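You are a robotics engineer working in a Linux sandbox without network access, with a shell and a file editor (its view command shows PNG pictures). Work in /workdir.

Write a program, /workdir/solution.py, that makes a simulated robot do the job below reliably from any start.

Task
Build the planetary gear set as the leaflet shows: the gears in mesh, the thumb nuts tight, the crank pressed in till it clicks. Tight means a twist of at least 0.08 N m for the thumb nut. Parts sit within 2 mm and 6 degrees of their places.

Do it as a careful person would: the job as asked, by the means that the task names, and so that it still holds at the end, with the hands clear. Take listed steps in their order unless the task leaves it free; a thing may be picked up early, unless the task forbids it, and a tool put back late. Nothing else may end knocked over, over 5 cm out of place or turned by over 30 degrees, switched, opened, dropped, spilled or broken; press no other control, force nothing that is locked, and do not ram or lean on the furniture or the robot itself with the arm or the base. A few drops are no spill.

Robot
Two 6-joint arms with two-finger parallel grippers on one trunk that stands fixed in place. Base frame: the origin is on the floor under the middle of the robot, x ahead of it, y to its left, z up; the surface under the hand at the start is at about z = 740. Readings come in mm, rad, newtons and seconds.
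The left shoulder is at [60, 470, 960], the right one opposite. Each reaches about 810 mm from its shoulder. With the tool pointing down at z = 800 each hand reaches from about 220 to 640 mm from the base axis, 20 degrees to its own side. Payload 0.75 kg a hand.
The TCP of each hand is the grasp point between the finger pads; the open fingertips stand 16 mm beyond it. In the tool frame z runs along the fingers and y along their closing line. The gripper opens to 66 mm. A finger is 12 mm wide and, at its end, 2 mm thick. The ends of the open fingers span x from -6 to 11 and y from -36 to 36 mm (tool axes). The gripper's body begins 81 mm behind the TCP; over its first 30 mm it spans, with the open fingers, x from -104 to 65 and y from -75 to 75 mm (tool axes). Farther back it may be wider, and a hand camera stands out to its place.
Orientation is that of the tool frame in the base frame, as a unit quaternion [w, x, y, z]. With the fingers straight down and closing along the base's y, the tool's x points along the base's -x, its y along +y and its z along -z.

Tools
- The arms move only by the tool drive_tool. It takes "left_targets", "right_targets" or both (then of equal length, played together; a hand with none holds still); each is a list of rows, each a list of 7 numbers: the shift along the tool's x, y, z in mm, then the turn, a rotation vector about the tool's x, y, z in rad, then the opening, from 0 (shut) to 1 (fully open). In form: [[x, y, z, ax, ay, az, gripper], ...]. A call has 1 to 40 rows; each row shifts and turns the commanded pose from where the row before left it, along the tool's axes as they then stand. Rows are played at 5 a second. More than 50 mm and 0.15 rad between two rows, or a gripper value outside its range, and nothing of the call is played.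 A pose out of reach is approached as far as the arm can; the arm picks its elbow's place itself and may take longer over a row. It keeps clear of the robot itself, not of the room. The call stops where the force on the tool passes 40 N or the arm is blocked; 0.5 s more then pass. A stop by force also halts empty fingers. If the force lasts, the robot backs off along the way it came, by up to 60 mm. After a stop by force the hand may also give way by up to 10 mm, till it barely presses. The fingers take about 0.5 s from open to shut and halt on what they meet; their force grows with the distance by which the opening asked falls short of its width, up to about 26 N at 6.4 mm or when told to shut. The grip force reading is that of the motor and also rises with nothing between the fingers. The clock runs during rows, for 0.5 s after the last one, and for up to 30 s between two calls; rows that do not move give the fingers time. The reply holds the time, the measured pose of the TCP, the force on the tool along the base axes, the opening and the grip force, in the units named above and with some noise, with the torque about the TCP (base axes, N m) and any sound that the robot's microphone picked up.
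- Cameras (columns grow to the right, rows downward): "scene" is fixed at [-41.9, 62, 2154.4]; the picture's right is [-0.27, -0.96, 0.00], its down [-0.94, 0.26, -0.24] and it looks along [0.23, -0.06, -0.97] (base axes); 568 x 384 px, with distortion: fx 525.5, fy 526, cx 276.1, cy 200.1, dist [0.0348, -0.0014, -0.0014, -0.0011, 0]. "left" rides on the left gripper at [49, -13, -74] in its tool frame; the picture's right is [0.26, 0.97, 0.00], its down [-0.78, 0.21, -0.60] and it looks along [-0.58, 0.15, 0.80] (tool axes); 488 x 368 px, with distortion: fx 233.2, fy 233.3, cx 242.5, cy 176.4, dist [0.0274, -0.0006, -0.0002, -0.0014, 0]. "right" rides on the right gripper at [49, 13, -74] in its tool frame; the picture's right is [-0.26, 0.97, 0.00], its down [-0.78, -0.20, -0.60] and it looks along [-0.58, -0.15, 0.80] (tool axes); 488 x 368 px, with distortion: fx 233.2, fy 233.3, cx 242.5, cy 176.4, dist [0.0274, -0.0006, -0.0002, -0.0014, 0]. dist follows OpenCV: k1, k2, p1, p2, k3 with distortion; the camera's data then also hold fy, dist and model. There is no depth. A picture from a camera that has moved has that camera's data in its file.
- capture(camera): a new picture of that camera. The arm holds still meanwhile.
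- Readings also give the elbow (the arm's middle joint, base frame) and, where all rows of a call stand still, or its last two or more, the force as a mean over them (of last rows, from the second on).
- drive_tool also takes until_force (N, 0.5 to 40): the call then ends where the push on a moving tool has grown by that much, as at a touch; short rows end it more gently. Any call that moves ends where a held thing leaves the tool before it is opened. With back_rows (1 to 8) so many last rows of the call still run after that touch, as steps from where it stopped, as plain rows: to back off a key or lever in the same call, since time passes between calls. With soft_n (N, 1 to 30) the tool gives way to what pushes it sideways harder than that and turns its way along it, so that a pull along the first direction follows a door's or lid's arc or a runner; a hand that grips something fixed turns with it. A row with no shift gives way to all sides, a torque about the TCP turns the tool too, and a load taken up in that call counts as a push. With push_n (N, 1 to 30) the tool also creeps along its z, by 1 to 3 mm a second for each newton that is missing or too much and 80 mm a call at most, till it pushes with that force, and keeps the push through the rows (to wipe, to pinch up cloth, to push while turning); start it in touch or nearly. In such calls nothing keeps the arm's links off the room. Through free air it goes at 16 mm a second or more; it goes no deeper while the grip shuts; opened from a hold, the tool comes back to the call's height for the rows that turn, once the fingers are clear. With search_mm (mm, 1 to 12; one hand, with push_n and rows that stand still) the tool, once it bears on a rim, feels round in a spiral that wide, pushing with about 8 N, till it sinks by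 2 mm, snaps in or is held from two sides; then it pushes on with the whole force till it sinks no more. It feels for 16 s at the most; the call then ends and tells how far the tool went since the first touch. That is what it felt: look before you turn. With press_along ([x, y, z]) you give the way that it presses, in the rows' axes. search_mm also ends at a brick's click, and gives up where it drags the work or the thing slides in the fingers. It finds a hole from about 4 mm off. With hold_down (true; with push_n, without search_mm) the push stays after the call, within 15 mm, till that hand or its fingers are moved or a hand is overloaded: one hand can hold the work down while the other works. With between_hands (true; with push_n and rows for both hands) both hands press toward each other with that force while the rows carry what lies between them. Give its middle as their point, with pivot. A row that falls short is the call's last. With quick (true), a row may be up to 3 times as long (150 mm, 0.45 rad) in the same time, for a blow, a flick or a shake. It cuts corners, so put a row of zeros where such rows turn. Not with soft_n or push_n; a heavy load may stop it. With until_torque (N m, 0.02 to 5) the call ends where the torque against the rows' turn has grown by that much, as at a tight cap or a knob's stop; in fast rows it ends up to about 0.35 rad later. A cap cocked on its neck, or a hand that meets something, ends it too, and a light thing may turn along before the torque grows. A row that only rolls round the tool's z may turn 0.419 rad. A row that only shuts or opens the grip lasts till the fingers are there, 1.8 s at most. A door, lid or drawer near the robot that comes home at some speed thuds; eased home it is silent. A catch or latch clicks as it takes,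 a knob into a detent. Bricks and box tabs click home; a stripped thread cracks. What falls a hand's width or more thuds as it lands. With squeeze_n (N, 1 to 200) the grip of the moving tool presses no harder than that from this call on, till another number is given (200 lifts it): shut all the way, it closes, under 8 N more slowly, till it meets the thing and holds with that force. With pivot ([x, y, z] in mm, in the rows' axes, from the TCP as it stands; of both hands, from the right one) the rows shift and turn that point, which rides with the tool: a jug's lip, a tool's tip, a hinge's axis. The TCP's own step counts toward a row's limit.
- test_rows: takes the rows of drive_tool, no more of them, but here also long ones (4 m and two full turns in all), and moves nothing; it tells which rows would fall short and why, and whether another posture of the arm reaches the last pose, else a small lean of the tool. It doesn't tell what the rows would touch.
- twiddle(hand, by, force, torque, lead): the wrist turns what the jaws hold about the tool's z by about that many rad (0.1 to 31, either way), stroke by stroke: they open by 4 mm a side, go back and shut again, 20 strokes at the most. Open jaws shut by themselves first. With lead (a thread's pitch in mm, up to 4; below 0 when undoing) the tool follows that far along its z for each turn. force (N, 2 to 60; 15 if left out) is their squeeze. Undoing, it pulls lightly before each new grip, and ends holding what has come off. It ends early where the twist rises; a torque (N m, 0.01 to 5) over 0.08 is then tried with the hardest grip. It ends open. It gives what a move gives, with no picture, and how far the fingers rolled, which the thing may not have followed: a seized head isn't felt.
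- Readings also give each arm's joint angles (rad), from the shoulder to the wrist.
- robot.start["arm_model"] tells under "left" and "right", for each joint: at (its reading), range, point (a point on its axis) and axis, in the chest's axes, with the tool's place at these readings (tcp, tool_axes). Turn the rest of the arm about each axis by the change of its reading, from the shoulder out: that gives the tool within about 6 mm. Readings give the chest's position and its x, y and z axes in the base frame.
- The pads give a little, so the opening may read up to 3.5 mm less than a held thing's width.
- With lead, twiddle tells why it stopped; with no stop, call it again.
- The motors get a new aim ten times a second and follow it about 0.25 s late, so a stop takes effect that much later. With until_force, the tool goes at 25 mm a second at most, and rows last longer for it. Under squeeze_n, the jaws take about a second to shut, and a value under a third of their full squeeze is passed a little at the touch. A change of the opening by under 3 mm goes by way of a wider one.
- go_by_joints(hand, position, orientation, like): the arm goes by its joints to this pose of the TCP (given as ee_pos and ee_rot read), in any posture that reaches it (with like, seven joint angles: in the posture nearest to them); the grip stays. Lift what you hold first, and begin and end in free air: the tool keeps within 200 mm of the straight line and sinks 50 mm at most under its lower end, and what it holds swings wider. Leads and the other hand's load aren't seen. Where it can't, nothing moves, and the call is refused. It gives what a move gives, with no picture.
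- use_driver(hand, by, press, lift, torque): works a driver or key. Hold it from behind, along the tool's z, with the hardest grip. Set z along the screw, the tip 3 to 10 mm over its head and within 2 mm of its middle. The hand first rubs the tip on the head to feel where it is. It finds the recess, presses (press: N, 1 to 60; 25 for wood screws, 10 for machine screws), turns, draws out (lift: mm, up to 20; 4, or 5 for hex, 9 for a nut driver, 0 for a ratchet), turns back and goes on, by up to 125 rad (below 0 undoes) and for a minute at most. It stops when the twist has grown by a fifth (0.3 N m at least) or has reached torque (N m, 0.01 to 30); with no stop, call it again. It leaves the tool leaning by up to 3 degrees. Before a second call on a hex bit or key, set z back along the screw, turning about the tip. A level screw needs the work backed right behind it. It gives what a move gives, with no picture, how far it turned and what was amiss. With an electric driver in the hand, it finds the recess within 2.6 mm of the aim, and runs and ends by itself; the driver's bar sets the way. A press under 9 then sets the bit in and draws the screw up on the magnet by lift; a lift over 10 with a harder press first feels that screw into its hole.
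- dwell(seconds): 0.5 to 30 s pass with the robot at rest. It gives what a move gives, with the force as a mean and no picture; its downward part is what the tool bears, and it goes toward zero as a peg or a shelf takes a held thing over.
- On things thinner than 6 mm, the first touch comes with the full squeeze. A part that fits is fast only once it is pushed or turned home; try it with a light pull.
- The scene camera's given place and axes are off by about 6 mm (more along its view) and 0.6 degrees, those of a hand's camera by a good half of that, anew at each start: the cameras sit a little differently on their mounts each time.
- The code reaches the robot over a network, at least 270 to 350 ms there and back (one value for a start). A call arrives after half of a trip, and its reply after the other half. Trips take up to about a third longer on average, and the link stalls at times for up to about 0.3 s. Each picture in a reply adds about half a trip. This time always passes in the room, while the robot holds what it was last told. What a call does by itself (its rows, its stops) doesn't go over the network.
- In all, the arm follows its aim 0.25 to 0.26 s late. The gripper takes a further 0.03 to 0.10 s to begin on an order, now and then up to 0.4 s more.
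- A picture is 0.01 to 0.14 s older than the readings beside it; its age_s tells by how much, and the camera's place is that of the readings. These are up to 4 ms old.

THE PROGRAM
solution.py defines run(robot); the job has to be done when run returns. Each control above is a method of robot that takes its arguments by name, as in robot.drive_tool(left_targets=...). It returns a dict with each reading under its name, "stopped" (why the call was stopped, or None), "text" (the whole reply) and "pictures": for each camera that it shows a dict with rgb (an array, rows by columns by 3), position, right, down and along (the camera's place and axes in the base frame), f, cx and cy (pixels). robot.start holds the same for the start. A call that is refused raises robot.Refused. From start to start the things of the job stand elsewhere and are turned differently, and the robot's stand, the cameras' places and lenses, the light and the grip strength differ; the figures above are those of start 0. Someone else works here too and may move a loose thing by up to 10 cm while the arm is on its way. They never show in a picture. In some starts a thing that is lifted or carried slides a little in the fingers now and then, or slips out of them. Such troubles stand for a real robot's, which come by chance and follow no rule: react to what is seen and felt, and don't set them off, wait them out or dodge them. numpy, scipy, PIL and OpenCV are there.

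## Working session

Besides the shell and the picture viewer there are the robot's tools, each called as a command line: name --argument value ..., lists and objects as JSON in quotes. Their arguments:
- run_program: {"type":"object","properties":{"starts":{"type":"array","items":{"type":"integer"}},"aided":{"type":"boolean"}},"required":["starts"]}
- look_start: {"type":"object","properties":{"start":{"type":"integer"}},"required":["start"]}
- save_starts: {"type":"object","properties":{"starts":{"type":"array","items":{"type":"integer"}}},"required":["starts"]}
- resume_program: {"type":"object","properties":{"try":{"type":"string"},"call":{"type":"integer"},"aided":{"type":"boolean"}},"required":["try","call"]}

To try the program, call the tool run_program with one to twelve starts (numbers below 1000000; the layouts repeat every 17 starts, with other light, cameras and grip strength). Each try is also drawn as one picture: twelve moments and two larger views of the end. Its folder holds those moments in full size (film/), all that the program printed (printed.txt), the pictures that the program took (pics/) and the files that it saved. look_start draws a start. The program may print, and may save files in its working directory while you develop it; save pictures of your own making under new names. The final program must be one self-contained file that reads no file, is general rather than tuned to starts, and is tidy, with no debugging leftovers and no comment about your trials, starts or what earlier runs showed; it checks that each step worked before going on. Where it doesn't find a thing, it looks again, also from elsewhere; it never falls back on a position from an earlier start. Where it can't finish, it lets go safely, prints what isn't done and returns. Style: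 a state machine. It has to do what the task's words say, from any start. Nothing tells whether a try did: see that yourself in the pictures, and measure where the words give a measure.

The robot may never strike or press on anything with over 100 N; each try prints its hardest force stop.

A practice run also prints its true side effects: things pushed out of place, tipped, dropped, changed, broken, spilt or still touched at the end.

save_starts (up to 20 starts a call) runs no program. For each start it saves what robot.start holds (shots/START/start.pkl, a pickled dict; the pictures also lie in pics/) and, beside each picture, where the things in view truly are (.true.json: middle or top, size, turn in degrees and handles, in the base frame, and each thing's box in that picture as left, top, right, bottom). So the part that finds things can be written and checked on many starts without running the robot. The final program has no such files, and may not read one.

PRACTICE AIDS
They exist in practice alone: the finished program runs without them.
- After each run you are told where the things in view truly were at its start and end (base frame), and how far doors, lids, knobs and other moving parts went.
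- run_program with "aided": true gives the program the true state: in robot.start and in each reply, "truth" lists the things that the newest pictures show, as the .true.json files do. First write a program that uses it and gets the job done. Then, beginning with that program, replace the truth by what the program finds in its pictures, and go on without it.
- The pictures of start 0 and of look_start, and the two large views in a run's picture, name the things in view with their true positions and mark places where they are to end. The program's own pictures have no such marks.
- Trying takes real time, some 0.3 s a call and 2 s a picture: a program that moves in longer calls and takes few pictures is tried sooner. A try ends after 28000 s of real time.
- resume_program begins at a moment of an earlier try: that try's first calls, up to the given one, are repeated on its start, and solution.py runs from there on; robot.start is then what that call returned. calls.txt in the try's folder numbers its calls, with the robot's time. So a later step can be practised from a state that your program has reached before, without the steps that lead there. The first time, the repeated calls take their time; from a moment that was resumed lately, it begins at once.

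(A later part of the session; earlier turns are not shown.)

```bash
cd /workdir && cat src/90_job.py
```

```text
# ---------------------------------------------------------------- the job

SURVEY = [(245, 290), (245, 155), (245, 20), (335, 65), (425, 65), (470, 200), (440, 335), (290, 335), (335, 425)]
ROUND_THE_BASE = [(230, 0, 0, 0), (180, 80, 0, 0), (180, 0, 20, 20), (170, 0, 35, 0), (180, 0, 20, -20), (180, -80, 0, 0)]
AWKWARD = 6.5  # cost of a plan from which a way in two legs is looked for
PATIENCE = 9  # times that a state may be entered for one step
LEAD = 1.25 / (2 * np.pi)  # mm per rad
STROKE = 2.75  # rad, either way
SNUG, FIRM, TIGHT = 175.0, 235.0, 330.0  # N mm at the hand's joint, of which friction takes up to 110


class Job:
    """The state machine. Each state returns the next one, or None at the end."""

    def __init__(self, robot):
        self.robot, self.bench = robot, Bench()
        self.hands = [Hand(robot, side, self.bench) for side in SHOULDER]
        self.hands[0].other, self.hands[1].other = self.hands[::-1]
        self.hand = self.hands[0]
        self.calibration = Calibration([hand.eye for hand in self.hands])
        self.todo = list(STEPS)
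        self.tries = Counter()
        self.views = []
        self.tabletop = self.base_goal = None
        self.part = self.plan = self.resting_places = self.target = self.slope = None
        self.felt_home, self.nut_height = False, 0.0

    def run(self):
        state = self.survey
        while state:
            state = self.enter(state)

    def enter(self, state):
        self.tries[state] += 1
        if self.tries[state] > PATIENCE:
            return self.give_up if self.todo else None
        try:
            return state()
        except (Interrupted, self.robot.Refused) as reason:
            print(f"Stopped in {state.__name__}: {str(reason)[:70]}")
            return self.carry if self.hand.load else self.go_on() if state in (self.approach, self.grasp) else state

    @property
    def step(self):
        return self.todo[0]

    def go_on(self):
        return self.choose if self.base_goal is None else self.make_room

    # ---- getting to know the bench

    def look_over(self, round_number):
        """Pictures of the whole table, from other places in each round."""
        yaw, ahead = 0.9 * math.sin(2 * round_number), 50 * (round_number % 3)
        tools = [(hand, hand.arm.within_reach(Pose([x + ahead, hand.sign * y, 905], tool_axes(hand.sign * yaw))))
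                 for hand in self.hands for x, y in SURVEY]
        return [hand.look(tool) for hand, tool in tools if hand.clearance(tool, FULL_GAP) > 10]

    def survey(self):
        for hand in self.hands:
            hand.arm.synchronise()
        self.views = self.look_over(self.tries[self.survey] - 1)
        self.bench.base = find_base(self.views)
        return self.calibrate if self.bench.base else self.survey

    def calibrate(self):
        bench, calibration = self.bench, self.calibration
        stand, seen = calibration.new_stand(bench.base.pose), Counter()
        for hand, viewpoint in product(self.hands[::-1], ROUND_THE_BASE):
            self.views.append(hand.look(hand.viewpoint(bench.base.middle, *viewpoint)))
            seen[hand] += calibration.add_base(self.views[-1], stand)
            bench.put_base(calibration.stand(stand))
        if min(seen.values()) < 3:
            return self.survey
        views = renewed(self.views)
        bench.leaflet = find_leaflet(views)
        find_parts(views, bench, [ROLLER, PLANET, SPIDER, SUN])
        for part in bench.loose:
            calibration.add_landmark(part, [view for view in views if norm(view.camera.p - part.middle) < 400
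                                            and visible_share(view, part, bench.bodies(part)) > 0.85])
        calibration.solve()
        bench.put_base(calibration.stand(stand))
        return self.take_stock

    def take_stock(self):
        bench, views = self.bench, renewed(self.views)
        bench.loose = []
        bench.tray = find_tray(views, bench)
        find_parts(views, bench)
        self.tabletop = find_tabletop(views, bench)
        self.base_goal = bench.base.pose.p
        return self.search_table if any(map(bench.missing, KINDS)) else self.make_room

    def search_table(self):
        bench = self.bench
        views = self.look_over(self.tries[self.search_table])
        if bench.missing(BEARING):
            bench.tray = find_tray(views, bench) or bench.tray
        for unusual in False, True:
            find_parts(views, bench, unusual=unusual)
        return self.go_on()

    def look_around(self):
        """Looks for the present part, which is not where it was thought to be."""
        hand, views = self.hand, []
        for yaw in 0, 60, -60:
            views.append(hand.look(hand.viewpoint(self.bench.under(self.part.middle, None), 300, yaw)))
            for unusual in (False, True)[:len(views)]:
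                find_parts(views, self.bench, unusual=unusual)
            if not self.bench.missing(self.part.kind):
                return self.go_on()
        return self.search_base if norm(self.part.middle - self.bench.base.middle) < 2 * BASE.radius else self.search_table

    def search_base(self):
        hand, bench, kind = self.hand, self.bench, self.part.kind
        tools = [hand.viewpoint(bench.base.middle, 230, yaw) for yaw in (-70, 0, 70)]
        views = [hand.look(tool) for tool in tools if hand.clearance(tool, FULL_GAP) > 10]
        if any(map(self.see_base, views)):
            find_on_base(views, bench, kind)
        return self.search_table if bench.missing(kind) else self.go_on()

    # ---- bringing the base within reach of both arms

    def lane(self, goal, points):
        """How far points lie from what the base sweeps on its way to a goal."""
        way, points = (goal - self.bench.base.pose.p)[:2], (points - self.bench.base.pose.p)[..., :2]
        return norm(points - np.clip(points @ way / (way @ way + 1e-9), 0, 1)[..., None] * way) - BASE.radius

    def in_the_way(self, goal):
        return [part for part in self.bench.loose if self.lane(goal, part.pose(part.shape.skin[::5])).min() < 10]

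    def reaches(self, spot):
        return sorted(norm((spot - hand.arm.shoulder.p)[:2]) for hand in self.hands)

    def awkwardness(self, spot):
        near, far = self.reaches(spot)
        return max(0, near - 545) + max(0, far - 615) / 15 + max(0, far - 640) / 5

    def make_room(self):
        bench, here = self.bench, self.bench.base.pose.p
        near, far = self.reaches(here)
        spots = []
        if near > 552 and self.tries[self.slide_base] < 3 or far > 640 and not self.tries[self.slide_base]:
            fixed = np.vstack([body.pose(body.shape.skin) for body in (TRUNK, bench.tray, bench.leaflet) if body])
            margin = min(15, self.lane(here, fixed).min() - 1)
            spots = [spot + TABLE * UP for spot in GRID[::2, ::2][self.tabletop[::2, ::2] > BASE.radius + 10]
                     if self.awkwardness(spot) < 25 and norm(spot[:2] - here[:2]) < 280 and self.lane(spot, fixed).min() > margin]
        self.base_goal = min(spots, key=lambda s: self.awkwardness(s) + norm(s - here) / 60 + len(self.in_the_way(s)), default=None)
        if self.base_goal is None:
            self.tries.clear()
            return self.choose
        for self.part in self.in_the_way(self.base_goal):
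            return self.plan_clearing
        return self.slide_base

    def slide_base(self):
        bench = self.bench
        way = unit(self.base_goal - bench.base.pose.p)
        post = max(bench.base.pose(np.vstack([STUDS + 55 * UP, PINS + 26 * UP])),
                   key=lambda p: unit((p - bench.base.pose.p)[:2]) @ way[:2])
        end = post + self.base_goal - bench.base.pose.p
        tools = [Pose(post, tool_axes(yaw, lean * DEG)) @ Pose(-PAD) for yaw in TURNS for lean in range(0, 50, 10)]
        options = [(hand.arm.strain(tool) + hand.arm.strain(tool.moved(end - post)) + lean_of(tool), hand, tool)
                   for hand in self.hands for tool in tools]
        for cost, hand, tool in sorted(options, key=lambda option: option[0]):
            if cost < np.inf and bench.clearance(tool, 24) > 3:
                self.drag(hand, tool, end - post)
                break
        stand = self.calibration.new_stand(bench.base.pose)
        for hand, viewpoint in product([hand, hand.other], [(200, 0, 10, 0), (170, 0, 25, 0)]):
            self.calibration.add_base(hand.look(hand.viewpoint(bench.base.middle, *viewpoint)), stand)
            bench.put_base(self.calibration.stand(stand))
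        return self.make_room

    def drag(self, hand, tool, shift):
        """Takes the base by one of its posts and slides it over the table."""
        arm, way = hand.arm, unit(shift)
        hand.travel(tool.moved(30 * UP), 24)
        arm.move(tool, 50)
        try:
            arm.grip(0)
            bend = arm.bend(3.5 * way)
            for _ in range(40):
                left = (tool(PAD) + shift - arm.pose(PAD)) @ way
                if left < 3 or arm.gap < 3:
                    break
                wanted = arm.inverse(tool.moved(shift - max(0, left - 14) * way))
                arm.play([(q + bend, np.sign(wanted - arm.q), 0) for q in np.linspace(arm.q, wanted, 3)[1:]])
                bend += 0.5 * (wanted - arm.q)
        finally:
            self.bench.put_base(self.bench.base.pose.moved((arm.pose(PAD) - tool(PAD)) * [1, 1, 0]))
            arm.grip(24)

    # ---- planning what to take where

    def seats(self, height):
        """The poses that the present step's part may have over its place."""
        step, base = self.step, self.bench.base.pose
        yaws = np.arange(0, 360, 5) * DEG if step.kind is RING else TURNS
        if step.kind is SPIDER:
            yaws = TURNS[::8]
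        elif step.kind in (PLANET, SUN):
            ring = next(heading(base.R.T @ part.pose.R[:, 0]) for part in self.bench.fitted if part.kind is RING)
            site = heading(step.site)
            meshing = site + (48 * (ring - site) + np.pi) / 18 if step.kind is PLANET else -4 * ring
            yaws = meshing + np.arange(0, 6.28, step.kind.period)
        return spun(base @ Pose(step.site + height * UP), yaws)

    def free_spots(self, near):
        """Bare places on the table for the present part, the nearest first."""
        size = self.part.shape.size
        spots = GRID[self.tabletop > size + 15] + TABLE * UP
        if self.base_goal is not None:
            spots = spots[self.lane(self.base_goal, spots) > size + 25]
        things = np.vstack([body.pose(body.shape.skin) for body in self.bench.bodies(self.part)])
        room = cKDTree(things[:, :2]).query(spots[:, :2])[0] - size
        for body in self.bench.bodies(self.part):
            room[body.distance(spots + 2 * UP) < 0] = 0
        cost = norm((spots - near)[:, :2]) + 3 * np.maximum(45 - room, 0) + 1e6 * (room < 15)
        while cost.min(initial=1e6) < 1e6:
            spot = spots[cost.argmin()]
            cost[norm(spots - spot) < 45] = 1e6
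            yield spot

    def planner(self, part):
        return Planner(self.hands, self.bench, part)

    def adopt(self, plan, resting_places=None):
        self.plan, self.hand, self.part.pose, self.resting_places = plan, plan.hand, plan.source, resting_places
        return self.approach

    def choose(self):
        if not self.todo:
            return self.finish
        bench, kind, seats = self.bench, self.step.kind, self.seats(self.step.depth)
        parts = [part for part in bench.loose if part.kind is kind]
        parts = [part for part in parts if norm((part.middle - bench.base.middle)[:2]) < BASE.radius] or parts
        pegs = [Part(kind, bench.tray.pose @ Pose(peg)) for peg in TRAY_PEGS if bench.tray and kind is BEARING]
        for self.part in filter(None, map(bench.lying_on, parts + pegs)):
            return self.plan_clearing
        if not parts or bench.missing(kind) and self.tries[self.examine]:
            return self.search_table if self.tries[self.search_table] < 3 else self.give_up
        plans = [(self.planner(part).transfer(part.pose, seats), part) for part in parts]
        self.plan, self.part = min(plans, key=lambda option: option[0].cost if option[0] else np.inf)
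        if kind is SUN and self.part.pose.R[2, 2] < 0.5 and self.tries[self.plan_relay] < 5:
            self.plan = None  # it is stood up first: a leaning hand has little room between the studs
        if self.plan and (self.plan.cost < AWKWARD or self.tries[self.plan_relay]):
            return self.adopt(self.plan)
        return self.plan_relay

    def plan_clearing(self):
        """Finds another place on the table for a part that is in the way."""
        part = self.part
        planner = self.planner(part)
        for rest, spot in product([part.kind.rest_like(part.pose), *part.kind.rests[:2]], self.free_spots(part.middle)):
            places = part.kind.places(spot, rest)
            plan = planner.transfer(part.pose, places)
            if plan:
                return self.adopt(plan, places)
        return self.clear_neighbour

    def stopover(self, spots, rests, goals, limit):
        """A plan within a limit of cost, and its places on the table, from which the part can go on to one of the goals."""
        part, kind, planner = self.part, self.part.kind, self.planner(self.part)
        groups = (kind.places(spot, rest) for spot in spots for rest in rests)
        for places in islice((places for places in groups if planner.transfer(part.pose, places, limit)), 8):
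            if goals and places[0].R[2, 2] > 0.99 and kind.period < 1:
                places *= bool(planner.transfer(places[0], goals, limit))
            elif goals:
                onward = {place: planner.transfer(place, goals, limit) for place in places}
                places = sorted(filter(onward.get, places), key=lambda place: onward[place].cost)[:6]
            plan = places and planner.transfer(part.pose, places, limit)
            if plan:
                return plan, places

    def plan_relay(self):
        """Finds a way to the seat by a place on the table, if that is easier than the direct one."""
        kind, seats, direct = self.step.kind, self.seats(self.step.depth), self.plan
        hand = min(self.hands, key=lambda h: norm(h.arm.shoulder.p - seats[0].p))
        limits = AWKWARD, direct.cost - 1 if direct else np.inf
        parts = [(part, pose) for part in self.bench.loose if part.kind is kind for pose in kind.equivalents(part.pose)]
        for limit, (self.part, self.part.pose) in product(limits, parts):
            spots = list(self.free_spots(np.array([320, 90 * hand.sign, 0])))[:None if limit == np.inf else 24]
            rests, own = kind.rests[:2], kind.rest_like(self.part.pose)
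            halfway = [[place for spot in spots[:3] for place in kind.places(spot, rest)] for rest in rests]
            ways = [(rests, seats)]
            if kind in (NUT, SUN):
                ways = [(rests[:1], seats)] + [(rests[1:], halfway[0])] * (own is not rests[0])
< truncated lines 291-379 >
... < 8), 12)
        hand.travel(hand.arm.within_reach(self.target.moved((rise + 5) * UP) @ hand.hold.inv()))
        return self.carry if hand.arm.gap < 3 else self.set_down if self.resting_places else self.sight

    def see_load(self, view):
        """Finds how the part sits in the fingers."""
        hand, kind = self.hand, self.part.kind
        expected, pinch = view.tool @ hand.hold, hand.hold.inv()(PAD)
        prior = firmness((1, 0.25, 3), (2, 5, 4), np.c_[unit(np.cross(view.tool.R[:, 1], UP)), view.tool.R[:, 1], UP])
        fits = [Fit(view, Body(kind.shape, expected.moved(slip * UP)), prior, (), (4, 3, 2, 1.5), expected, pinch)
                for slip in (0, -2, -4, 2)]
        if max(fit.quality for fit in fits) < 0.5:
            tipped = [expected.turned(rot(a * DEG * view.tool.R[:, 1]), view.tool(PAD)).moved(slip * UP)
                      for a in (-30, -20, -10, 10, 20, 30) for slip in (0, -3)]
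            fits += [Fit(view, Body(kind.shape, pose), prior, (), (6, 4, 3, 2, 1.5), pivot=pinch) for pose in tipped]
        best = max(fits, key=lambda fit: fit.quality - 0.005 * norm(fit.pose.p - expected.p))
        if best.quality > 0.45:
            hand.hold = view.tool.inv() @ best.pose
        tilt = np.cross(UP, hand.hold.R[:, 2])
        if kind is NUT and norm(tilt) < 6 * DEG:
            hand.hold.R = rot(tilt) @ hand.hold.R

    def see_base(self, view, load=()):
        """Finds the base and the ring gear's turn on it; tells whether that worked."""
        bench, shape = self.bench, Assembly(self.bench)

        def match(pose):
            return Fit(view, Body(shape, pose), firmness((3, 3, 0.5), (0.15, 0.15, 3)), [*bench.loose, *load], (6, 4, 3, 2, 1.5),
                       anchor=Pose([*pose.p[:2], TABLE], rot_z(heading(pose.R[:, 0]))))

        best = match(bench.base.pose)
        if best.quality < 0.55:
            guesses = search(view, shape, spun(bench.base.pose, np.arange(-24, 25, 4) * DEG), 110, load)
            best = max([best, *map(match, guesses)], key=lambda fit: fit.support)
        if best.quality < 0.33:
            return False
        bench.put_base(best.pose)
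        for ring in bench.fitted:
            if ring.kind is RING and self.step.kind in (RING, ROLLER, PLANET, SUN):
                fits = [Fit(view, Body(ring.shape, pose), firmness((1, 1, 0.5), (0.2, 0.2, 3)), [*bench.bodies(ring), *load], (3, 2, 1.5))
                        for pose in spun(ring.pose, np.arange(-2, 2) * RING.period / 4)]
                ring.pose = max(fits, key=lambda fit: fit.support).pose
        return True

    def look_for_base(self):
        hand = self.hand
        for yaw in 0, 70, -70:
            view = hand.look(hand.viewpoint(self.bench.base.middle, 290, yaw), 0 if hand.load else FULL_GAP)
            if self.see_base(view, [Body(hand.load.shape, view.tool @ hand.hold)] if hand.load else ()):
                return self.carry if hand.load else self.inspect
        return self.give_up

    def set_down(self):
        hand, arm = self.hand, self.hand.arm
        planned = self.target @ hand.hold.inv()
        self.see_load(hand.look())
        tool = self.target @ hand.hold.inv() if self.best_target([self.target]) else planned
        lowest = tool(np.vstack([hand.hold(self.part.shape.skin), fingers(arm.gap)]))[:, 2].min()
        tool = tool.moved((TABLE - lowest) * UP)
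        arm.move(tool.moved(3 * UP), 50)
        arm.move(arm.pose.moved((tool.p[2] - 1 - arm.pose.p[2]) * UP), 15, learn=False)
        self.part.pose = self.target.moved((arm.pose.p - tool.p) * [1, 1, 0])
        arm.grip(self.plan.width + 5)
        hand.load = None
        self.bench.loose.append(self.part)
        return self.go_on()

    # ---- putting a part in

    def tool_at(self, height):
        return self.target.moved((self.bench.base.pose(self.step.site)[2] + height - self.target.p[2]) * UP) @ self.hand.hold.inv()

    def height(self):
        return self.bench.base.pose.inv()(self.hand.arm.pose(self.hand.hold.p))[2]

    def sight(self):
        """Looks at the held part and its place in one picture."""
        hand = self.hand
        view = hand.look()
        self.see_load(view)
        held = view.tool @ hand.hold
        if not self.see_base(view, [Body(self.part.shape, held)]) and not self.tries[self.look_for_base]:
            return self.look_for_base
        self.target = min(self.seats(self.step.depth), key=lambda seat: norm(difference(seat, held)[3:]))
        if self.step.kind is NUT:
            self.target = self.target @ Pose(R=rot_z(STROKE + hand.arm.inverse(self.target @ hand.hold.inv())[5]))
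        elif self.step.kind not in (PLANET, SUN, SPIDER):
            self.target = self.target @ Pose(R=rot_z(heading(self.target.R.T @ held.R[:, 0])))
        if not self.best_target([self.target]):
            return self.carry if self.tries[self.sight] % 3 else self.set_aside
        return self.insert

    def lower(self, offset):
        """Lowers the part in short steps, rocking it where it catches, till it is down or stuck."""
        arm, step, point = self.hand.arm, self.step, self.hand.hold.p
        twist = 0.25 * step.kind.period if step.kind in (PLANET, SUN) else 1.2 * DEG
        catches, smooth = 0, step.kind in (BEARING, SLEEVE)
        while self.height() > step.depth + 1.0 and catches < 2:
            before = self.height()
            guided = smooth and before < step.entry - 4
            height = step.depth - 1 if guided else max(before - 5, step.depth - 1.5)
            miss = (self.tool_at(height)(point) + offset - arm.pose(point)) * [1, 1, 0]
            arm.move(arm.pose.moved((height - before) * UP + miss * (norm(miss) > 0.9)), 35 if guided else 15, learn=False)
            if self.height() > max(height + 2.2, step.depth + 1.5):
                arm.rock(self.tool_at(self.height()).moved(offset), point, 1.1 + 0.8 * catches, twist * (1 + catches))
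                smooth = False
            catches = catches + 1 if self.height() > before - 1.5 else 0

    def insert(self):
        step, hand, arm = self.step, self.hand, self.hand.arm
        offsets = [np.zeros(3), *polar(1.2, np.array([0, 2, 4, 3, 5, 1]) * 60 * DEG)]
        round_number = (self.tries[self.insert] - 1) % 3
        for offset in offsets[:1 + 3 * round_number]:
            over, mouth = (self.tool_at(z).moved(offset) for z in (max(self.height() - 3, step.entry + 5), step.entry + 2))
            arm.follow(arm.line(arm.pose, over, 40) + arm.line(over, mouth, 60), gentle=True)
            arm.settle(mouth, hand.hold.p)
            self.lower(offset)
            self.felt_home = self.height() < step.depth + 2
            if self.felt_home or self.height() < step.entry - 3:
                return self.start_nut if step.kind is NUT else self.release
        return self.carry if round_number < 2 else self.set_aside

    def hand_over(self):
        """From here on the part counts as belonging to the assembly."""
        self.hand.load, self.part.pose = None, self.target.moved((self.step.seat - self.step.depth) * UP)
        self.bench.fitted.append(self.part)

    def release(self):
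        self.hand.arm.grip(self.plan.width + 4)
        self.hand_over()
        return self.press if self.step.kind is CRANK else self.inspect

    def nudge(self):
        """Pushes the ring gear toward its low side, so that the high side drops off the rail."""
        ring, options = self.part, []
        for aside, yaw, lean in product(range(-20, 21, 10), TURNS, (0, 15, 30)):
            way = polar(1, heading(self.slope) + aside * DEG)
            tool = Pose(ring.pose(9 * UP) - 75 * way, tool_axes(yaw, lean * DEG)) @ Pose(-FINGERTIP)
            tool = tool.moved((ring.distance(tool(fingers(0))).min() - 7) * way)
            if all(self.bench.clearance(tool.moved(push * way), 0, ring) > 2.5 for push in (0, 6, 12)):
                options += [(hand.arm.strain(tool) + abs(aside) / 5 + lean / 15, hand, tool, way) for hand in self.hands]
        cost, hand, tool, way = min(options, key=lambda option: option[0], default=[np.inf] * 4)
        if cost == np.inf:
            return self.start_over(ring.pose)
        self.hand = hand
        hand.travel(tool.moved(25 * UP), 0)
        hand.arm.move(tool, 50)
        hand.arm.settle(tool, FINGERTIP, 1)
        hand.arm.move(tool.moved(12 * way), 8, learn=False)
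        hand.arm.move(tool, 30, learn=False)
        hand.travel(hand.viewpoint(ring.middle, 150, 0, 10), FULL_GAP)
        return self.inspect

    def start_nut(self):
        self.hand_over()
        self.nut_height = self.step.depth
        return self.screw

    def screw(self):
        """Runs the nut down stroke by stroke till it is tight. Bearing down keeps the base from turning along."""
        arm, tight = self.hand.arm, False
        for _ in range(12):
            if arm.opening > 0:
                arm.roll(-STROKE)
                if not arm.aim_known:
                    arm.synchronise()
                if not self.see_base(self.hand.look()):
                    break
                arm.settle(self.tool_on_nut(), PAD * UP, 0.9)
            arm.grip(0, weight=1.6)
            if not self.holds():
                break
            tight = self.stroke()
            if tight or not self.holds():
                break
            arm.grip(self.plan.width + 8)
        arm.grip(self.plan.width + 8)
        self.felt_home = tight
        return self.inspect

    def tool_on_nut(self):
        middle = self.bench.base.pose(self.step.site + (max(self.nut_height, self.step.seat) + 7.5) * UP)
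        tool = Pose(middle, DOWN) @ Pose(-PAD * UP)
        return tool @ Pose(R=rot_z(-STROKE - self.hand.arm.inverse(tool)[5]))

    def stroke(self):
        """Turns the nut as far as the hand goes, in small steps when it is nearly down; tells whether it is tight."""
        arm = self.hand.arm
        start = arm.q[5]
        free = min(STROKE, start + (self.nut_height - self.step.seat - 0.25) / LEAD)
        try:
            if free > start:
                with suppress(Interrupted):
                    arm.roll(free, until_torque=0.15)
            twists = [0.0, arm.efforts[5]]
            while self.holds() and arm.q[5] < STROKE + (0.25 if twists[-1] > SNUG else -0.2):
                arm.roll(arm.q[5] + (0.06 if twists[-1] > SNUG else 0.22))
                twists.append(arm.efforts[5])
                if twists[-2] > SNUG and twists[-1] > TIGHT or min(twists[-8:]) > FIRM:
                    return True
            return False
        finally:
            self.nut_height -= LEAD * (arm.q[5] - start)

    def return_to_nut(self):
        tool = self.tool_on_nut()
        self.hand.travel(tool.moved(25 * UP), self.plan.width + 12)
        self.hand.arm.move(tool, 50)
        return self.screw

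    def press(self):
        """Presses on the crank's hub with the shut fingers till it clicks."""
        top = self.part.pose(42 * UP)
        self.hand = hand = min(self.hands, key=lambda h: norm(h.arm.shoulder.p - top))
        arm = hand.arm
        tool = Pose(top, tool_axes(heading(top - arm.shoulder.p))) @ Pose(-FINGERTIP)
        hand.travel(tool.moved(40 * UP), 0)
        arm.move(tool.moved(13 * UP))
        arm.settle(tool.moved(13 * UP), FINGERTIP, 0.8)
        arm.move(tool, 20, learn=False)
        for force in range(4, 32, 4):
            arm.play([(arm.q + arm.bend(-force * UP), STILL, 0)])
            self.felt_home = arm.clicked or hand.other.arm.clicked
            if self.felt_home and force > 15:
                break
        arm.grip(0)
        return self.inspect

    # ---- checking

    def match_on_site(self, view, rise, spread):
        """The likeness of the present part about `rise` above its seat, and its pose there."""
        part, kind = self.part, self.part.kind
        turns = np.arange(-2, 3) * 8 * DEG if kind is CRANK else [0]
        others = self.bench.bodies(part)
        fits = [Fit(view, Body(kind.guide, pose), firmness((0.8, 0.8, spread), (1, 1, 5)), others, (4, 3, 2, 1.5))
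                for pose in spun(part.pose.moved(rise * UP), turns)]
        best = max(fits, key=lambda fit: fit.quality)
        return likeness(view, kind, best, others), best.pose

    def inspect(self):
        hand = self.hand
        above = hand.arm.pose.moved(max(30, TABLE + 110 - hand.arm.pose.p[2]) * UP)
        view = hand.look(hand.arm.within_reach(above), hand.arm.opening)
        if not self.see_base(view) and not self.tries[self.look_for_base]:
            return self.look_for_base
        score, pose = self.match_on_site(view, 0, 0.7)
        if score < 0.55 or not self.felt_home or self.step.kind is NUT and self.nut_height > self.step.seat + 1:
            return self.examine
        return self.accept(pose)

    def accept(self, pose):
        self.slope = pose.R[:2, 2]
        rides_on_rail = self.step.kind is RING and norm(self.slope) > 0.8 * DEG
        return self.nudge if rides_on_rail and self.tries[self.nudge] < 4 else self.tick_off

    def examine(self):
        """Looks from the side how high the part sits, and sees to it if it is not home."""
        step, part, bench = self.step, self.part, self.bench
        score, pose = 0, None
        for rank, hand in product((0, 2), (self.hand, self.hand.other)):
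            for tool in hand.vantages(part)[rank:rank + 1] if score < 0.55 else ():
                view = hand.look(tool)
                self.see_base(view)
                matches = [self.match_on_site(view, rise, 2) for rise in np.arange(0, step.entry - step.seat + 3, 3)]
                score, pose = max([(score, pose), *matches], key=lambda match: match[0])
        if score < 0.4:
            bench.fitted.remove(part)
            return self.look_around
        rise = pose.p[2] - part.pose.p[2]
        if rise < 2 + (step.kind is RING) and (self.felt_home or step.kind not in (NUT, CRANK)):
            return self.accept(pose)
        if step.kind is NUT:
            self.nut_height = step.seat + rise
            return self.return_to_nut
        if step.kind is CRANK and rise < 8:
            return self.press
        return self.start_over(pose)

    def start_over(self, pose):
        """Counts the present part as loose again, where it is seen."""
        self.bench.fitted.remove(self.part)
        self.bench.loose.append(Part(self.part.kind, pose))
        return self.choose

    def tick_off(self):
        self.todo.pop(0)
        self.tries.clear()
        return self.choose

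    def give_up(self):
        for name, count in Counter(step.kind.name for step in self.todo).items():
            print(f"Not fitted: {count} x {name}")
        if self.todo:
            self.todo, self.base_goal = [], None
            self.tries.clear()
        return self.set_aside if self.hand.load else self.finish

    def finish(self):
        for hand in sorted(self.hands, key=lambda h: h.parked):
            hand.park()


def run(robot):
    Job(robot).run()
```

```bash
cd /workdir && md5sum solution.py && cp solution.py /tmp/final_v1.py
```

```text
5fc281a1d5ea78c2e26bbcbf6bd254d1  solution.py
```

run_program --starts '[102,103,104,105,106,107,108,109]' --aided false

```text
start 102: the program ran to its end; ended at 1391 s after 732 calls; force stops 0; side effects: none; picture: runs/025_start102/film.png
truly, at the start (base frame, mm): gear set base middle [459.0, 47.0, 775.0], turned -92.0 degrees; ball bearing middle [404.0, 353.0, 756.0], turned -90.0 degrees; ball bearing middle [404.0, 308.0, 756.0], turned -90.0 degrees; ball bearing middle [404.0, 263.0, 756.0], turned -90.0 degrees; ball bearing middle [404.0, 218.0, 756.0], turned -90.0 degrees; ring gear middle [465.0, -135.0, 747.0], turned -62.0 degrees; planet gear middle [614.0, -241.0, 751.0], turned -119.0 degrees; spacer sleeve middle [568.0, 167.0, 753.0], turned -58.0 degrees; planet gear middle [326.0, -108.0, 751.0], turned -80.0 degrees; spacer sleeve middle [321.0, 135.0, 753.0], turned -133.0 degrees; planet gear middle [373.0, -341.0, 751.0], turned 29.0 degrees; spacer sleeve middle [288.0, 22.0, 753.0], turned -159.0 degrees; guide roller middle [226.0, 308.0, 750.0], turned -117.0 degrees; guide roller middle [289.0, 408.0, 750.0], turned 167.0 degrees; guide roller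 middle [439.0, 443.0, 750.0], turned 20.0 degrees; spider plate middle [266.0, -345.0, 744.0], turned -168.0 degrees
truly, at the end (base frame, mm): gear set base middle [387.0, 37.0, 775.0], turned -89.0 degrees; ring gear middle [387.0, 37.0, 763.0], turned -24.0 degrees; planet gear middle [372.0, 63.0, 769.0], turned -76.0 degrees; planet gear middle [373.0, 11.0, 769.0], turned -96.0 degrees; planet gear middle [417.0, 38.0, 769.0], turned -17.0 degrees; guide roller middle [419.0, 94.0, 770.0], turned -157.0 degrees; guide roller middle [421.0, -19.0, 770.0], turned 22.0 degrees; guide roller middle [322.0, 36.0, 770.0], turned -37.0 degrees; spider plate middle [383.0, 44.0, 795.0], turned 31.0 degrees; thumb nut middle [373.0, 11.0, 807.0], turned -139.0 degrees; thumb nut middle [372.0, 63.0, 807.0], turned -150.0 degrees; thumb nut middle [417.0, 37.0, 807.0], turned -57.0 degrees; crank middle [377.0, 56.0, 818.0], turned 121.0 degrees; peg board middle [453.0, 285.0, 764.0], turned -90.0 degrees

start 103: the program ran to its end; ended at 1446 s after 795 calls; force stops 0; side effects: none; picture: runs/025_start103/film.png
truly, at the start (base frame, mm): gear set base middle [479.0, 29.0, 775.0], turned -84.0 degrees; ball bearing middle [452.0, 364.0, 756.0], turned -92.0 degrees; ball bearing middle [451.0, 319.0, 756.0], turned -92.0 degrees; ball bearing middle [450.0, 274.0, 756.0], turned -92.0 degrees; ball bearing middle [449.0, 229.0, 756.0], turned -92.0 degrees; ring gear middle [508.0, -142.0, 747.0], turned -100.0 degrees; planet gear middle [377.0, -165.0, 751.0], turned 174.0 degrees; spacer sleeve middle [413.0, 152.0, 753.0], turned 75.0 degrees; planet gear middle [288.0, -126.0, 751.0], turned 96.0 degrees; spacer sleeve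 middle [630.0, 144.0, 753.0], turned 4.0 degrees; planet gear middle [616.0, 2.0, 751.0], turned -78.0 degrees; spacer sleeve middle [285.0, 298.0, 753.0], turned -4.0 degrees; guide roller middle [393.0, 422.0, 750.0], turned 169.0 degrees; guide roller middle [615.0, 317.0, 750.0], turned -72.0 degrees; guide roller middle [389.0, 242.0, 750.0], turned 170.0 degrees; sun gear middle [292.0, 143.0, 763.0], turned 109.0 degrees
truly, at the end (base frame, mm): gear set base middle [394.0, -43.0, 775.0], turned -95.0 degrees; ring gear middle [394.0, -43.0, 763.0], turned -93.0 degrees; planet gear middle [424.0, -46.0, 769.0], turned 171.0 degrees; planet gear middle [376.0, -68.0, 769.0], turned 91.0 degrees; planet gear middle [381.0, -16.0, 769.0], turned -148.0 degrees; spacer sleeve middle [381.0, -16.0, 778.0], turned -10.0 degrees; guide roller middle [328.0, -37.0, 770.0], turned 8.0 degrees; guide roller middle [421.0, -103.0, 770.0], turned -47.0 degrees; guide roller middle [432.0, 10.0, 770.0], turned -90.0 degrees; sun gear middle [394.0, -44.0, 776.0], turned -165.0 degrees; spider plate middle [401.0, -45.0, 795.0], turned -95.0 degrees; thumb nut middle [424.0, -46.0, 807.0], turned -138.0 degrees; thumb nut middle [381.0, -16.0, 807.0], turned 77.0 degrees; thumb nut middle [376.0, -68.0, 807.0], turned -32.0 degrees; crank middle [392.0, -65.0, 818.0], turned -96.0 degrees; peg board middle [499.0, 295.0, 764.0], turned -92.0 degrees

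start 104: the program ran to its end; ended at 1773 s after 836 calls; force stops 0; side effects: gs nut0 on the floor; picture: runs/025_start104/film.png
truly, at the start (base frame, mm): gear set base middle [534.0, 91.0, 775.0], turned -85.0 degrees; ball bearing middle [504.0, 402.0, 756.0], turned -90.0 degrees; ball bearing middle [504.0, 357.0, 756.0], turned -90.0 degrees; ball bearing middle [504.0, 313.0, 756.0], turned -92.0 degrees; ball bearing middle [504.0, 268.0, 756.0], turned -90.0 degrees; ring gear middle [622.0, -101.0, 747.0], turned -116.0 degrees; planet gear middle [427.0, 269.0, 751.0], turned 20.0 degrees; spacer sleeve middle [669.0, 210.0, 753.0], turned 54.0 degrees; planet gear middle [524.0, -247.0, 751.0], turned 67.0 degrees; spacer sleeve middle [680.0, 130.0, 753.0], turned -133.0 degrees; planet gear middle [459.0, -52.0, 751.0], turned 25.0 degrees; spacer sleeve middle [551.0, 370.0, 759.0], turned 104.0 degrees; guide roller middle [352.0, 162.0, 750.0], turned -170.0 degrees; guide roller middle [391.0, -20.0, 750.0], turned 7.0 degrees; guide roller middle [398.0, 354.0, 750.0], turned -5.0 degrees; sun gear middle [608.0, 214.0, 763.0], turned 48.0 degrees
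truly, at the end (base frame, mm): gear set base middle [395.0, 51.0, 775.0], turned -75.0 degrees; ring gear middle [395.0, 51.0, 763.0], turned -107.0 degrees; planet gear middle [424.0, 59.0, 769.0], turned -1.0 degrees; planet gear middle [388.0, 22.0, 769.0], turned 96.0 degrees; planet gear middle [374.0, 72.0, 769.0], turned 56.0 degrees; guide roller middle [412.0, 114.0, 770.0], turned -169.0 degrees; guide roller middle [441.0, 5.0, 770.0], turned 0.0 degrees; guide roller middle [332.0, 34.0, 770.0], turned -55.0 degrees; sun gear middle [395.0, 51.0, 775.0], turned -2.0 degrees; spider plate middle [403.0, 53.0, 795.0], turned -75.0 degrees; thumb nut middle [373.0, 72.0, 807.0], turned -29.0 degrees; thumb nut middle [424.0, 59.0, 807.0], turned -102.0 degrees; crank middle [466.0, 268.0, 750.0], turned 67.0 degrees; peg board middle [553.0, 335.0, 764.0], turned -90.0 degrees
Not fitted: 1 x thumb nut
Not fitted: 1 x crank

start 105: the program ran to its end; ended at 1445 s after 728 calls; force stops 0; side effects: none; picture: runs/025_start105/film.png
truly, at the start (base frame, mm): gear set base middle [388.0, 29.0, 775.0], turned -96.0 degrees; ball bearing middle [306.0, 321.0, 756.0], turned -90.0 degrees; ball bearing middle [306.0, 276.0, 756.0], turned -90.0 degrees; ball bearing middle [306.0, 231.0, 756.0], turned -90.0 degrees; ball bearing middle [306.0, 186.0, 756.0], turned -90.0 degrees; ring gear middle [418.0, -140.0, 747.0], turned -175.0 degrees; planet gear middle [245.0, -154.0, 751.0], turned 72.0 degrees; spacer sleeve middle [530.0, 229.0, 753.0], turned 91.0 degrees; planet gear middle [405.0, -306.0, 751.0], turned 31.0 degrees; spacer sleeve middle [516.0, -22.0, 753.0], turned 99.0 degrees; planet gear middle [315.0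, -326.0, 751.0], turned 151.0 degrees; spacer sleeve middle [273.0, 380.0, 753.0], turned 109.0 degrees; guide roller middle [465.0, 171.0, 750.0], turned -78.0 degrees; guide roller middle [249.0, 271.0, 750.0], turned -83.0 degrees; guide roller middle [225.0, 342.0, 750.0], turned -175.0 degrees; sun gear middle [500.0, 320.0, 763.0], turned -49.0 degrees
truly, at the end (base frame, mm): gear set base middle [390.0, 28.0, 775.0], turned -96.0 degrees; ring gear middle [390.0, 28.0, 763.0], turned 156.0 degrees; planet gear middle [378.0, 56.0, 769.0], turned -6.0 degrees; planet gear middle [420.0, 25.0, 769.0], turned -25.0 degrees; planet gear middle [372.0, 4.0, 769.0], turned -165.0 degrees; guide roller middle [428.0, 81.0, 770.0], turned -103.0 degrees; guide roller middle [325.0, 36.0, 770.0], turned -102.0 degrees; guide roller middle [416.0, -32.0, 770.0], turned 13.0 degrees; spider plate middle [397.0, 28.0, 795.0], turned -96.0 degrees; thumb nut middle [372.0, 4.0, 807.0], turned -94.0 degrees; thumb nut middle [420.0, 25.0, 807.0], turned 2.0 degrees; thumb nut middle [378.0, 56.0, 807.0], turned -60.0 degrees; crank middle [381.0, 47.0, 818.0], turned 114.0 degrees; peg board middle [355.0, 254.0, 764.0], turned -90.0 degrees

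start 106: the program ran to its end; ended at 1565 s after 810 calls; force stops 0; side effects: none; picture: runs/025_start106/film.png
truly, at the start (base frame, mm): gear set base middle [471.0, -11.0, 775.0], turned -89.0 degrees; ball bearing middle [454.0, 302.0, 756.0], turned -90.0 degrees; ball bearing middle [454.0, 257.0, 756.0], turned -90.0 degrees; ball bearing middle [454.0, 212.0, 756.0], turned -90.0 degrees; ball bearing middle [454.0, 167.0, 756.0], turned -90.0 degrees; ring gear middle [465.0, -222.0, 747.0], turned 136.0 degrees; planet gear middle [611.0, 10.0, 751.0], turned 135.0 degrees; spacer sleeve middle [609.0, 235.0, 753.0], turned -36.0 degrees; planet gear middle [432.0, -364.0, 751.0], turned 7.0 degrees; spacer sleeve middle [376.0, 344.0, 753.0], turned 165.0 degrees; planet gear middle [454.0, -440.0, 751.0], turned 124.0 degrees; spacer sleeve middle [349.0, -31.0, 753.0], turned 58.0 degrees; guide roller middle [314.0, 105.0, 750.0], turned -65.0 degrees; guide roller middle [340.0, -101.0, 750.0], turned 67.0 degrees; guide roller middle [286.0, 219.0, 750.0], turned -15.0 degrees; sun gear middle [681.0, 139.0, 763.0], turned 107.0 degrees
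truly, at the end (base frame, mm): gear set base middle [398.0, -38.0, 775.0], turned -78.0 degrees; ring gear middle [398.0, -39.0, 763.0], turned 126.0 degrees; planet gear middle [427.0, -32.0, 769.0], turned 64.0 degrees; planet gear middle [388.0, -67.0, 769.0], turned 27.0 degrees; planet gear middle [377.0, -16.0, 769.0], turned -175.0 degrees; guide roller middle [441.0, -87.0, 770.0], turned -122.0 degrees; guide roller middle [334.0, -52.0, 770.0], turned 58.0 degrees; guide roller middle [418.0, 24.0, 770.0], turned -15.0 degrees; sun gear middle [397.0, -39.0, 776.0], turned 97.0 degrees; spider plate middle [405.0, -37.0, 795.0], turned -78.0 degrees; thumb nut middle [378.0, -16.0, 807.0], turned -14.0 degrees; thumb nut middle [427.0, -32.0, 807.0], turned -138.0 degrees; thumb nut middle [388.0, -67.0, 807.0], turned 73.0 degrees; crank middle [396.0, -60.0, 818.0], turned -94.0 degrees; peg board middle [503.0, 235.0, 764.0], turned -90.0 degrees

start 107: the program ran to its end; ended at 1433 s after 717 calls; force stops 0; side effects: none; picture: runs/025_start107/film.png
truly, at the start (base frame, mm): gear set base middle [435.0, 86.0, 775.0], turned -84.0 degrees; ball bearing middle [404.0, 352.0, 756.0], turned -90.0 degrees; ball bearing middle [404.0, 307.0, 756.0], turned -90.0 degrees; ball bearing middle [404.0, 262.0, 756.0], turned -90.0 degrees; ball bearing middle [404.0, 217.0, 756.0], turned -90.0 degrees; ring gear middle [506.0, -115.0, 747.0], turned 60.0 degrees; planet gear middle [291.0, 208.0, 751.0], turned -98.0 degrees; spacer sleeve middle [323.0, 381.0, 753.0], turned 35.0 degrees; planet gear middle [427.0, -298.0, 751.0], turned 50.0 degrees; spacer sleeve middle [594.0, 280.0, 753.0], turned 100.0 degrees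; planet gear middle [277.0, -215.0, 751.0], turned 36.0 degrees; spacer sleeve middle [250.0, 292.0, 753.0], turned -177.0 degrees; guide roller middle [577.0, 177.0, 750.0], turned 116.0 degrees; guide roller middle [218.0, 384.0, 750.0], turned 86.0 degrees; guide roller middle [451.0, 447.0, 750.0], turned 98.0 degrees; sun gear middle [567.0, 51.0, 763.0], turned -140.0 degrees
truly, at the end (base frame, mm): gear set base middle [386.0, 43.0, 775.0], turned -91.0 degrees; ball bearing middle [386.0, 43.0, 755.0], turned -79.0 degrees; ring gear middle [386.0, 43.0, 763.0], turned 79.0 degrees; planet gear middle [417.0, 42.0, 769.0], turned -97.0 degrees; planet gear middle [371.0, 17.0, 769.0], turned 84.0 degrees; spacer sleeve middle [371.0, 18.0, 778.0], turned 135.0 degrees; planet gear middle [372.0, 70.0, 769.0], turned -57.0 degrees; spacer sleeve middle [372.0, 69.0, 778.0], turned -175.0 degrees; guide roller middle [418.0, -15.0, 770.0], turned 72.0 degrees; guide roller middle [321.0, 44.0, 770.0], turned 57.0 degrees; guide roller middle [420.0, 99.0, 770.0], turned 55.0 degrees; sun gear middle [386.0, 43.0, 776.0], turned 158.0 degrees; spider plate middle [382.0, 50.0, 795.0], turned 29.0 degrees; thumb nut middle [372.0, 69.0, 807.0], turned -118.0 degrees; thumb nut middle [416.0, 42.0, 807.0], turned 122.0 degrees; thumb nut middle [371.0, 17.0, 807.0], turned 176.0 degrees

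start 108: the program ran to its end; ended at 1559 s after 847 calls; force stops 0; side effects: none; picture: runs/025_start108/film.png
truly, at the start (base frame, mm): gear set base middle [414.0, 2.0, 775.0], turned -87.0 degrees; ball bearing middle [461.0, 281.0, 756.0], turned -76.0 degrees; ball bearing middle [472.0, 238.0, 756.0], turned -76.0 degrees; ball bearing middle [484.0, 194.0, 756.0], turned -76.0 degrees; ball bearing middle [495.0, 151.0, 756.0], turned -76.0 degrees; ring gear middle [483.0, -186.0, 747.0], turned 144.0 degrees; planet gear middle [283.0, -168.0, 751.0], turned -144.0 degrees; spacer sleeve middle [348.0, 376.0, 753.0], turned 40.0 degrees; planet gear middle [250.0, -72.0, 751.0], turned 151.0 degrees; spacer sleeve middle [296.0, 58.0, 753.0], turned -154.0 degrees; planet gear middle [337.0, -278.0, 751.0], turned 16.0 degrees; spacer sleeve middle [392.0, 357.0, 753.0], turned -54.0 degrees; guide roller middle [298.0, 330.0, 750.0], turned 148.0 degrees; guide roller middle [585.0, -2.0, 750.0], turned -152.0 degrees; guide roller middle [243.0, 57.0, 750.0], turned 108.0 degrees; sun gear middle [238.0, 169.0, 763.0], turned -45.0 degrees
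truly, at the end (base frame, mm): gear set base middle [391.0, -43.0, 775.0], turned -88.0 degrees; ring gear middle [391.0, -43.0, 763.0], turned 126.0 degrees; planet gear middle [375.0, -18.0, 769.0], turned -138.0 degrees; planet gear middle [377.0, -70.0, 769.0], turned 121.0 degrees; planet gear middle [421.0, -42.0, 769.0], turned 22.0 degrees; guide roller middle [421.0, 14.0, 770.0], turned -120.0 degrees; guide roller middle [425.0, -99.0, 770.0], turned -72.0 degrees; guide roller middle [325.0, -45.0, 770.0], turned 177.0 degrees; spider plate middle [399.0, -43.0, 795.0], turned -88.0 degrees; thumb nut middle [421.0, -42.0, 807.0], turned 146.0 degrees; thumb nut middle [377.0, -70.0, 807.0], turned -136.0 degrees; thumb nut middle [375.0, -18.0, 807.0], turned -104.0 degrees; crank middle [411.0, -48.0, 818.0], turned -14.0 degrees; peg board middle [526.0, 228.0, 764.0], turned -76.0 degrees

start 109: the program ran to its end; ended at 1391 s after 701 calls; force stops 0; side effects: none; picture: runs/025_start109/film.png
truly, at the start (base frame, mm): gear set base middle [424.0, 100.0, 775.0], turned -90.0 degrees; ball bearing middle [377.0, 399.0, 756.0], turned -90.0 degrees; ball bearing middle [377.0, 354.0, 756.0], turned -90.0 degrees; ball bearing middle [376.0, 309.0, 756.0], turned -90.0 degrees; ball bearing middle [376.0, 264.0, 756.0], turned -90.0 degrees; ring gear middle [552.0, -96.0, 747.0], turned 4.0 degrees; planet gear middle [350.0, -71.0, 751.0], turned -171.0 degrees; spacer sleeve middle [577.0, 225.0, 753.0], turned 78.0 degrees; planet gear middle [398.0, -170.0, 751.0], turned 70.0 degrees; spacer sleeve middle [550.0, 310.0, 753.0], turned 49.0 degrees; planet gear middle [334.0, -208.0, 751.0], turned 90.0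 degrees; spacer sleeve middle [421.0, 345.0, 759.0], turned 134.0 degrees; guide roller middle [538.0, 159.0, 750.0], turned 73.0 degrees; guide roller middle [478.0, 462.0, 750.0], turned -152.0 degrees; guide roller middle [225.0, 408.0, 750.0], turned 89.0 degrees; sun gear middle [549.0, 358.0, 763.0], turned 124.0 degrees
truly, at the end (base frame, mm): gear set base middle [387.0, 47.0, 775.0], turned -91.0 degrees; ring gear middle [387.0, 47.0, 763.0], turned 18.0 degrees; planet gear middle [417.0, 47.0, 769.0], turned -159.0 degrees; planet gear middle [372.0, 74.0, 769.0], turned 22.0 degrees; planet gear middle [371.0, 22.0, 769.0], turned 101.0 degrees; guide roller middle [322.0, 49.0, 770.0], turned 41.0 degrees; guide roller middle [421.0, 104.0, 770.0], turned 154.0 degrees; guide roller middle [418.0, -10.0, 770.0], turned 180.0 degrees; spider plate middle [394.0, 48.0, 795.0], turned -91.0 degrees; thumb nut middle [372.0, 74.0, 807.0], turned -135.0 degrees; thumb nut middle [417.0, 47.0, 807.0], turned 32.0 degrees; thumb nut middle [371.0, 22.0, 807.0], turned 177.0 degrees; crank middle [372.0, 63.0, 818.0], turned 135.0 degrees; peg board middle [425.0, 331.0, 764.0], turned -90.0 degrees
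```

```bash
cd /workdir; for s in 102 103 104 105 106 107 108 109; do echo == $s; cat runs/025_start$s/printed.txt | head; grep -c snap runs/025_start$s/calls.txt; done; ls runs/025_start104; head -c 1500 runs/025_start104/calls.txt; ls runs/025_start104/pics | wc -l
```

```text
== 102
0
== 103
0
== 104
Not fitted: 1 x thumb nut
Not fitted: 1 x crank
0
== 105
0
== 106
0
== 107
0
== 108
0
== 109
0
calls.txt
film
film.png
pics
printed.txt
solution.py
1 1.0 s go_by_joints
2 2.0 s go_by_joints
3 6.6 s drive_tool
4 7.6 s go_by_joints
5 10.8 s drive_tool
6 11.4 s capture
7 14.3 s drive_tool
8 14.6 s capture
9 17.5 s drive_tool
10 17.9 s capture
11 20.5 s drive_tool
12 20.8 s capture
13 23.5 s drive_tool
14 24.0 s capture
15 26.9 s drive_tool
16 27.4 s capture
17 30.2 s drive_tool
18 30.6 s capture
19 33.5 s drive_tool
20 33.9 s capture
21 36.6 s drive_tool
22 37.0 s capture
23 39.6 s drive_tool
24 40.8 s go_by_joints
25 43.9 s drive_tool
26 44.4 s capture
27 47.4 s drive_tool
28 47.8 s capture
29 50.6 s drive_tool
30 51.0 s capture
31 53.7 s drive_tool
32 54.1 s capture
33 56.8 s drive_tool
34 57.2 s capture
35 60.2 s drive_tool
36 60.7 s capture
37 63.5 s drive_tool
38 63.9 s capture
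39 66.9 s drive_tool
40 67.3 s capture
41 70.0 s drive_tool
42 70.4 s capture
43 75.9 s drive_tool
44 76.3 s capture
45 81.0 s drive_tool
46 81.4 s capture
47 86.0 s drive_tool
48 86.4 s capture
49 89.4 s drive_tool
50 89.8 s capture
51 92.8 s drive_tool
52 93.2 s capture
53 97.8 s drive_tool
54 98.2 s capture
55 103.8 s drive_tool
56 105.1 s go_by_joints
57 109.7 s drive_tool
58 110.1 s capture
59 114.8 s drive_tool
60 115.2 s capture
61 120.2 s drive_tool
62 120.6 s capture
63 123.8 s drive_tool
64 124.1 s capture
65 127.2 s drive_tool
66 127.8 s capture
67 132.7 s drive_tool
68 133.1 s capture
69 169.5 s drive_tool
70 169.9 s capture
71 172.9 s drive_tool
72 173.3 s capture
73 176.2 s drive_tool
74 176.6 s capture
75 179.4 s drive_tool
76 179382
```

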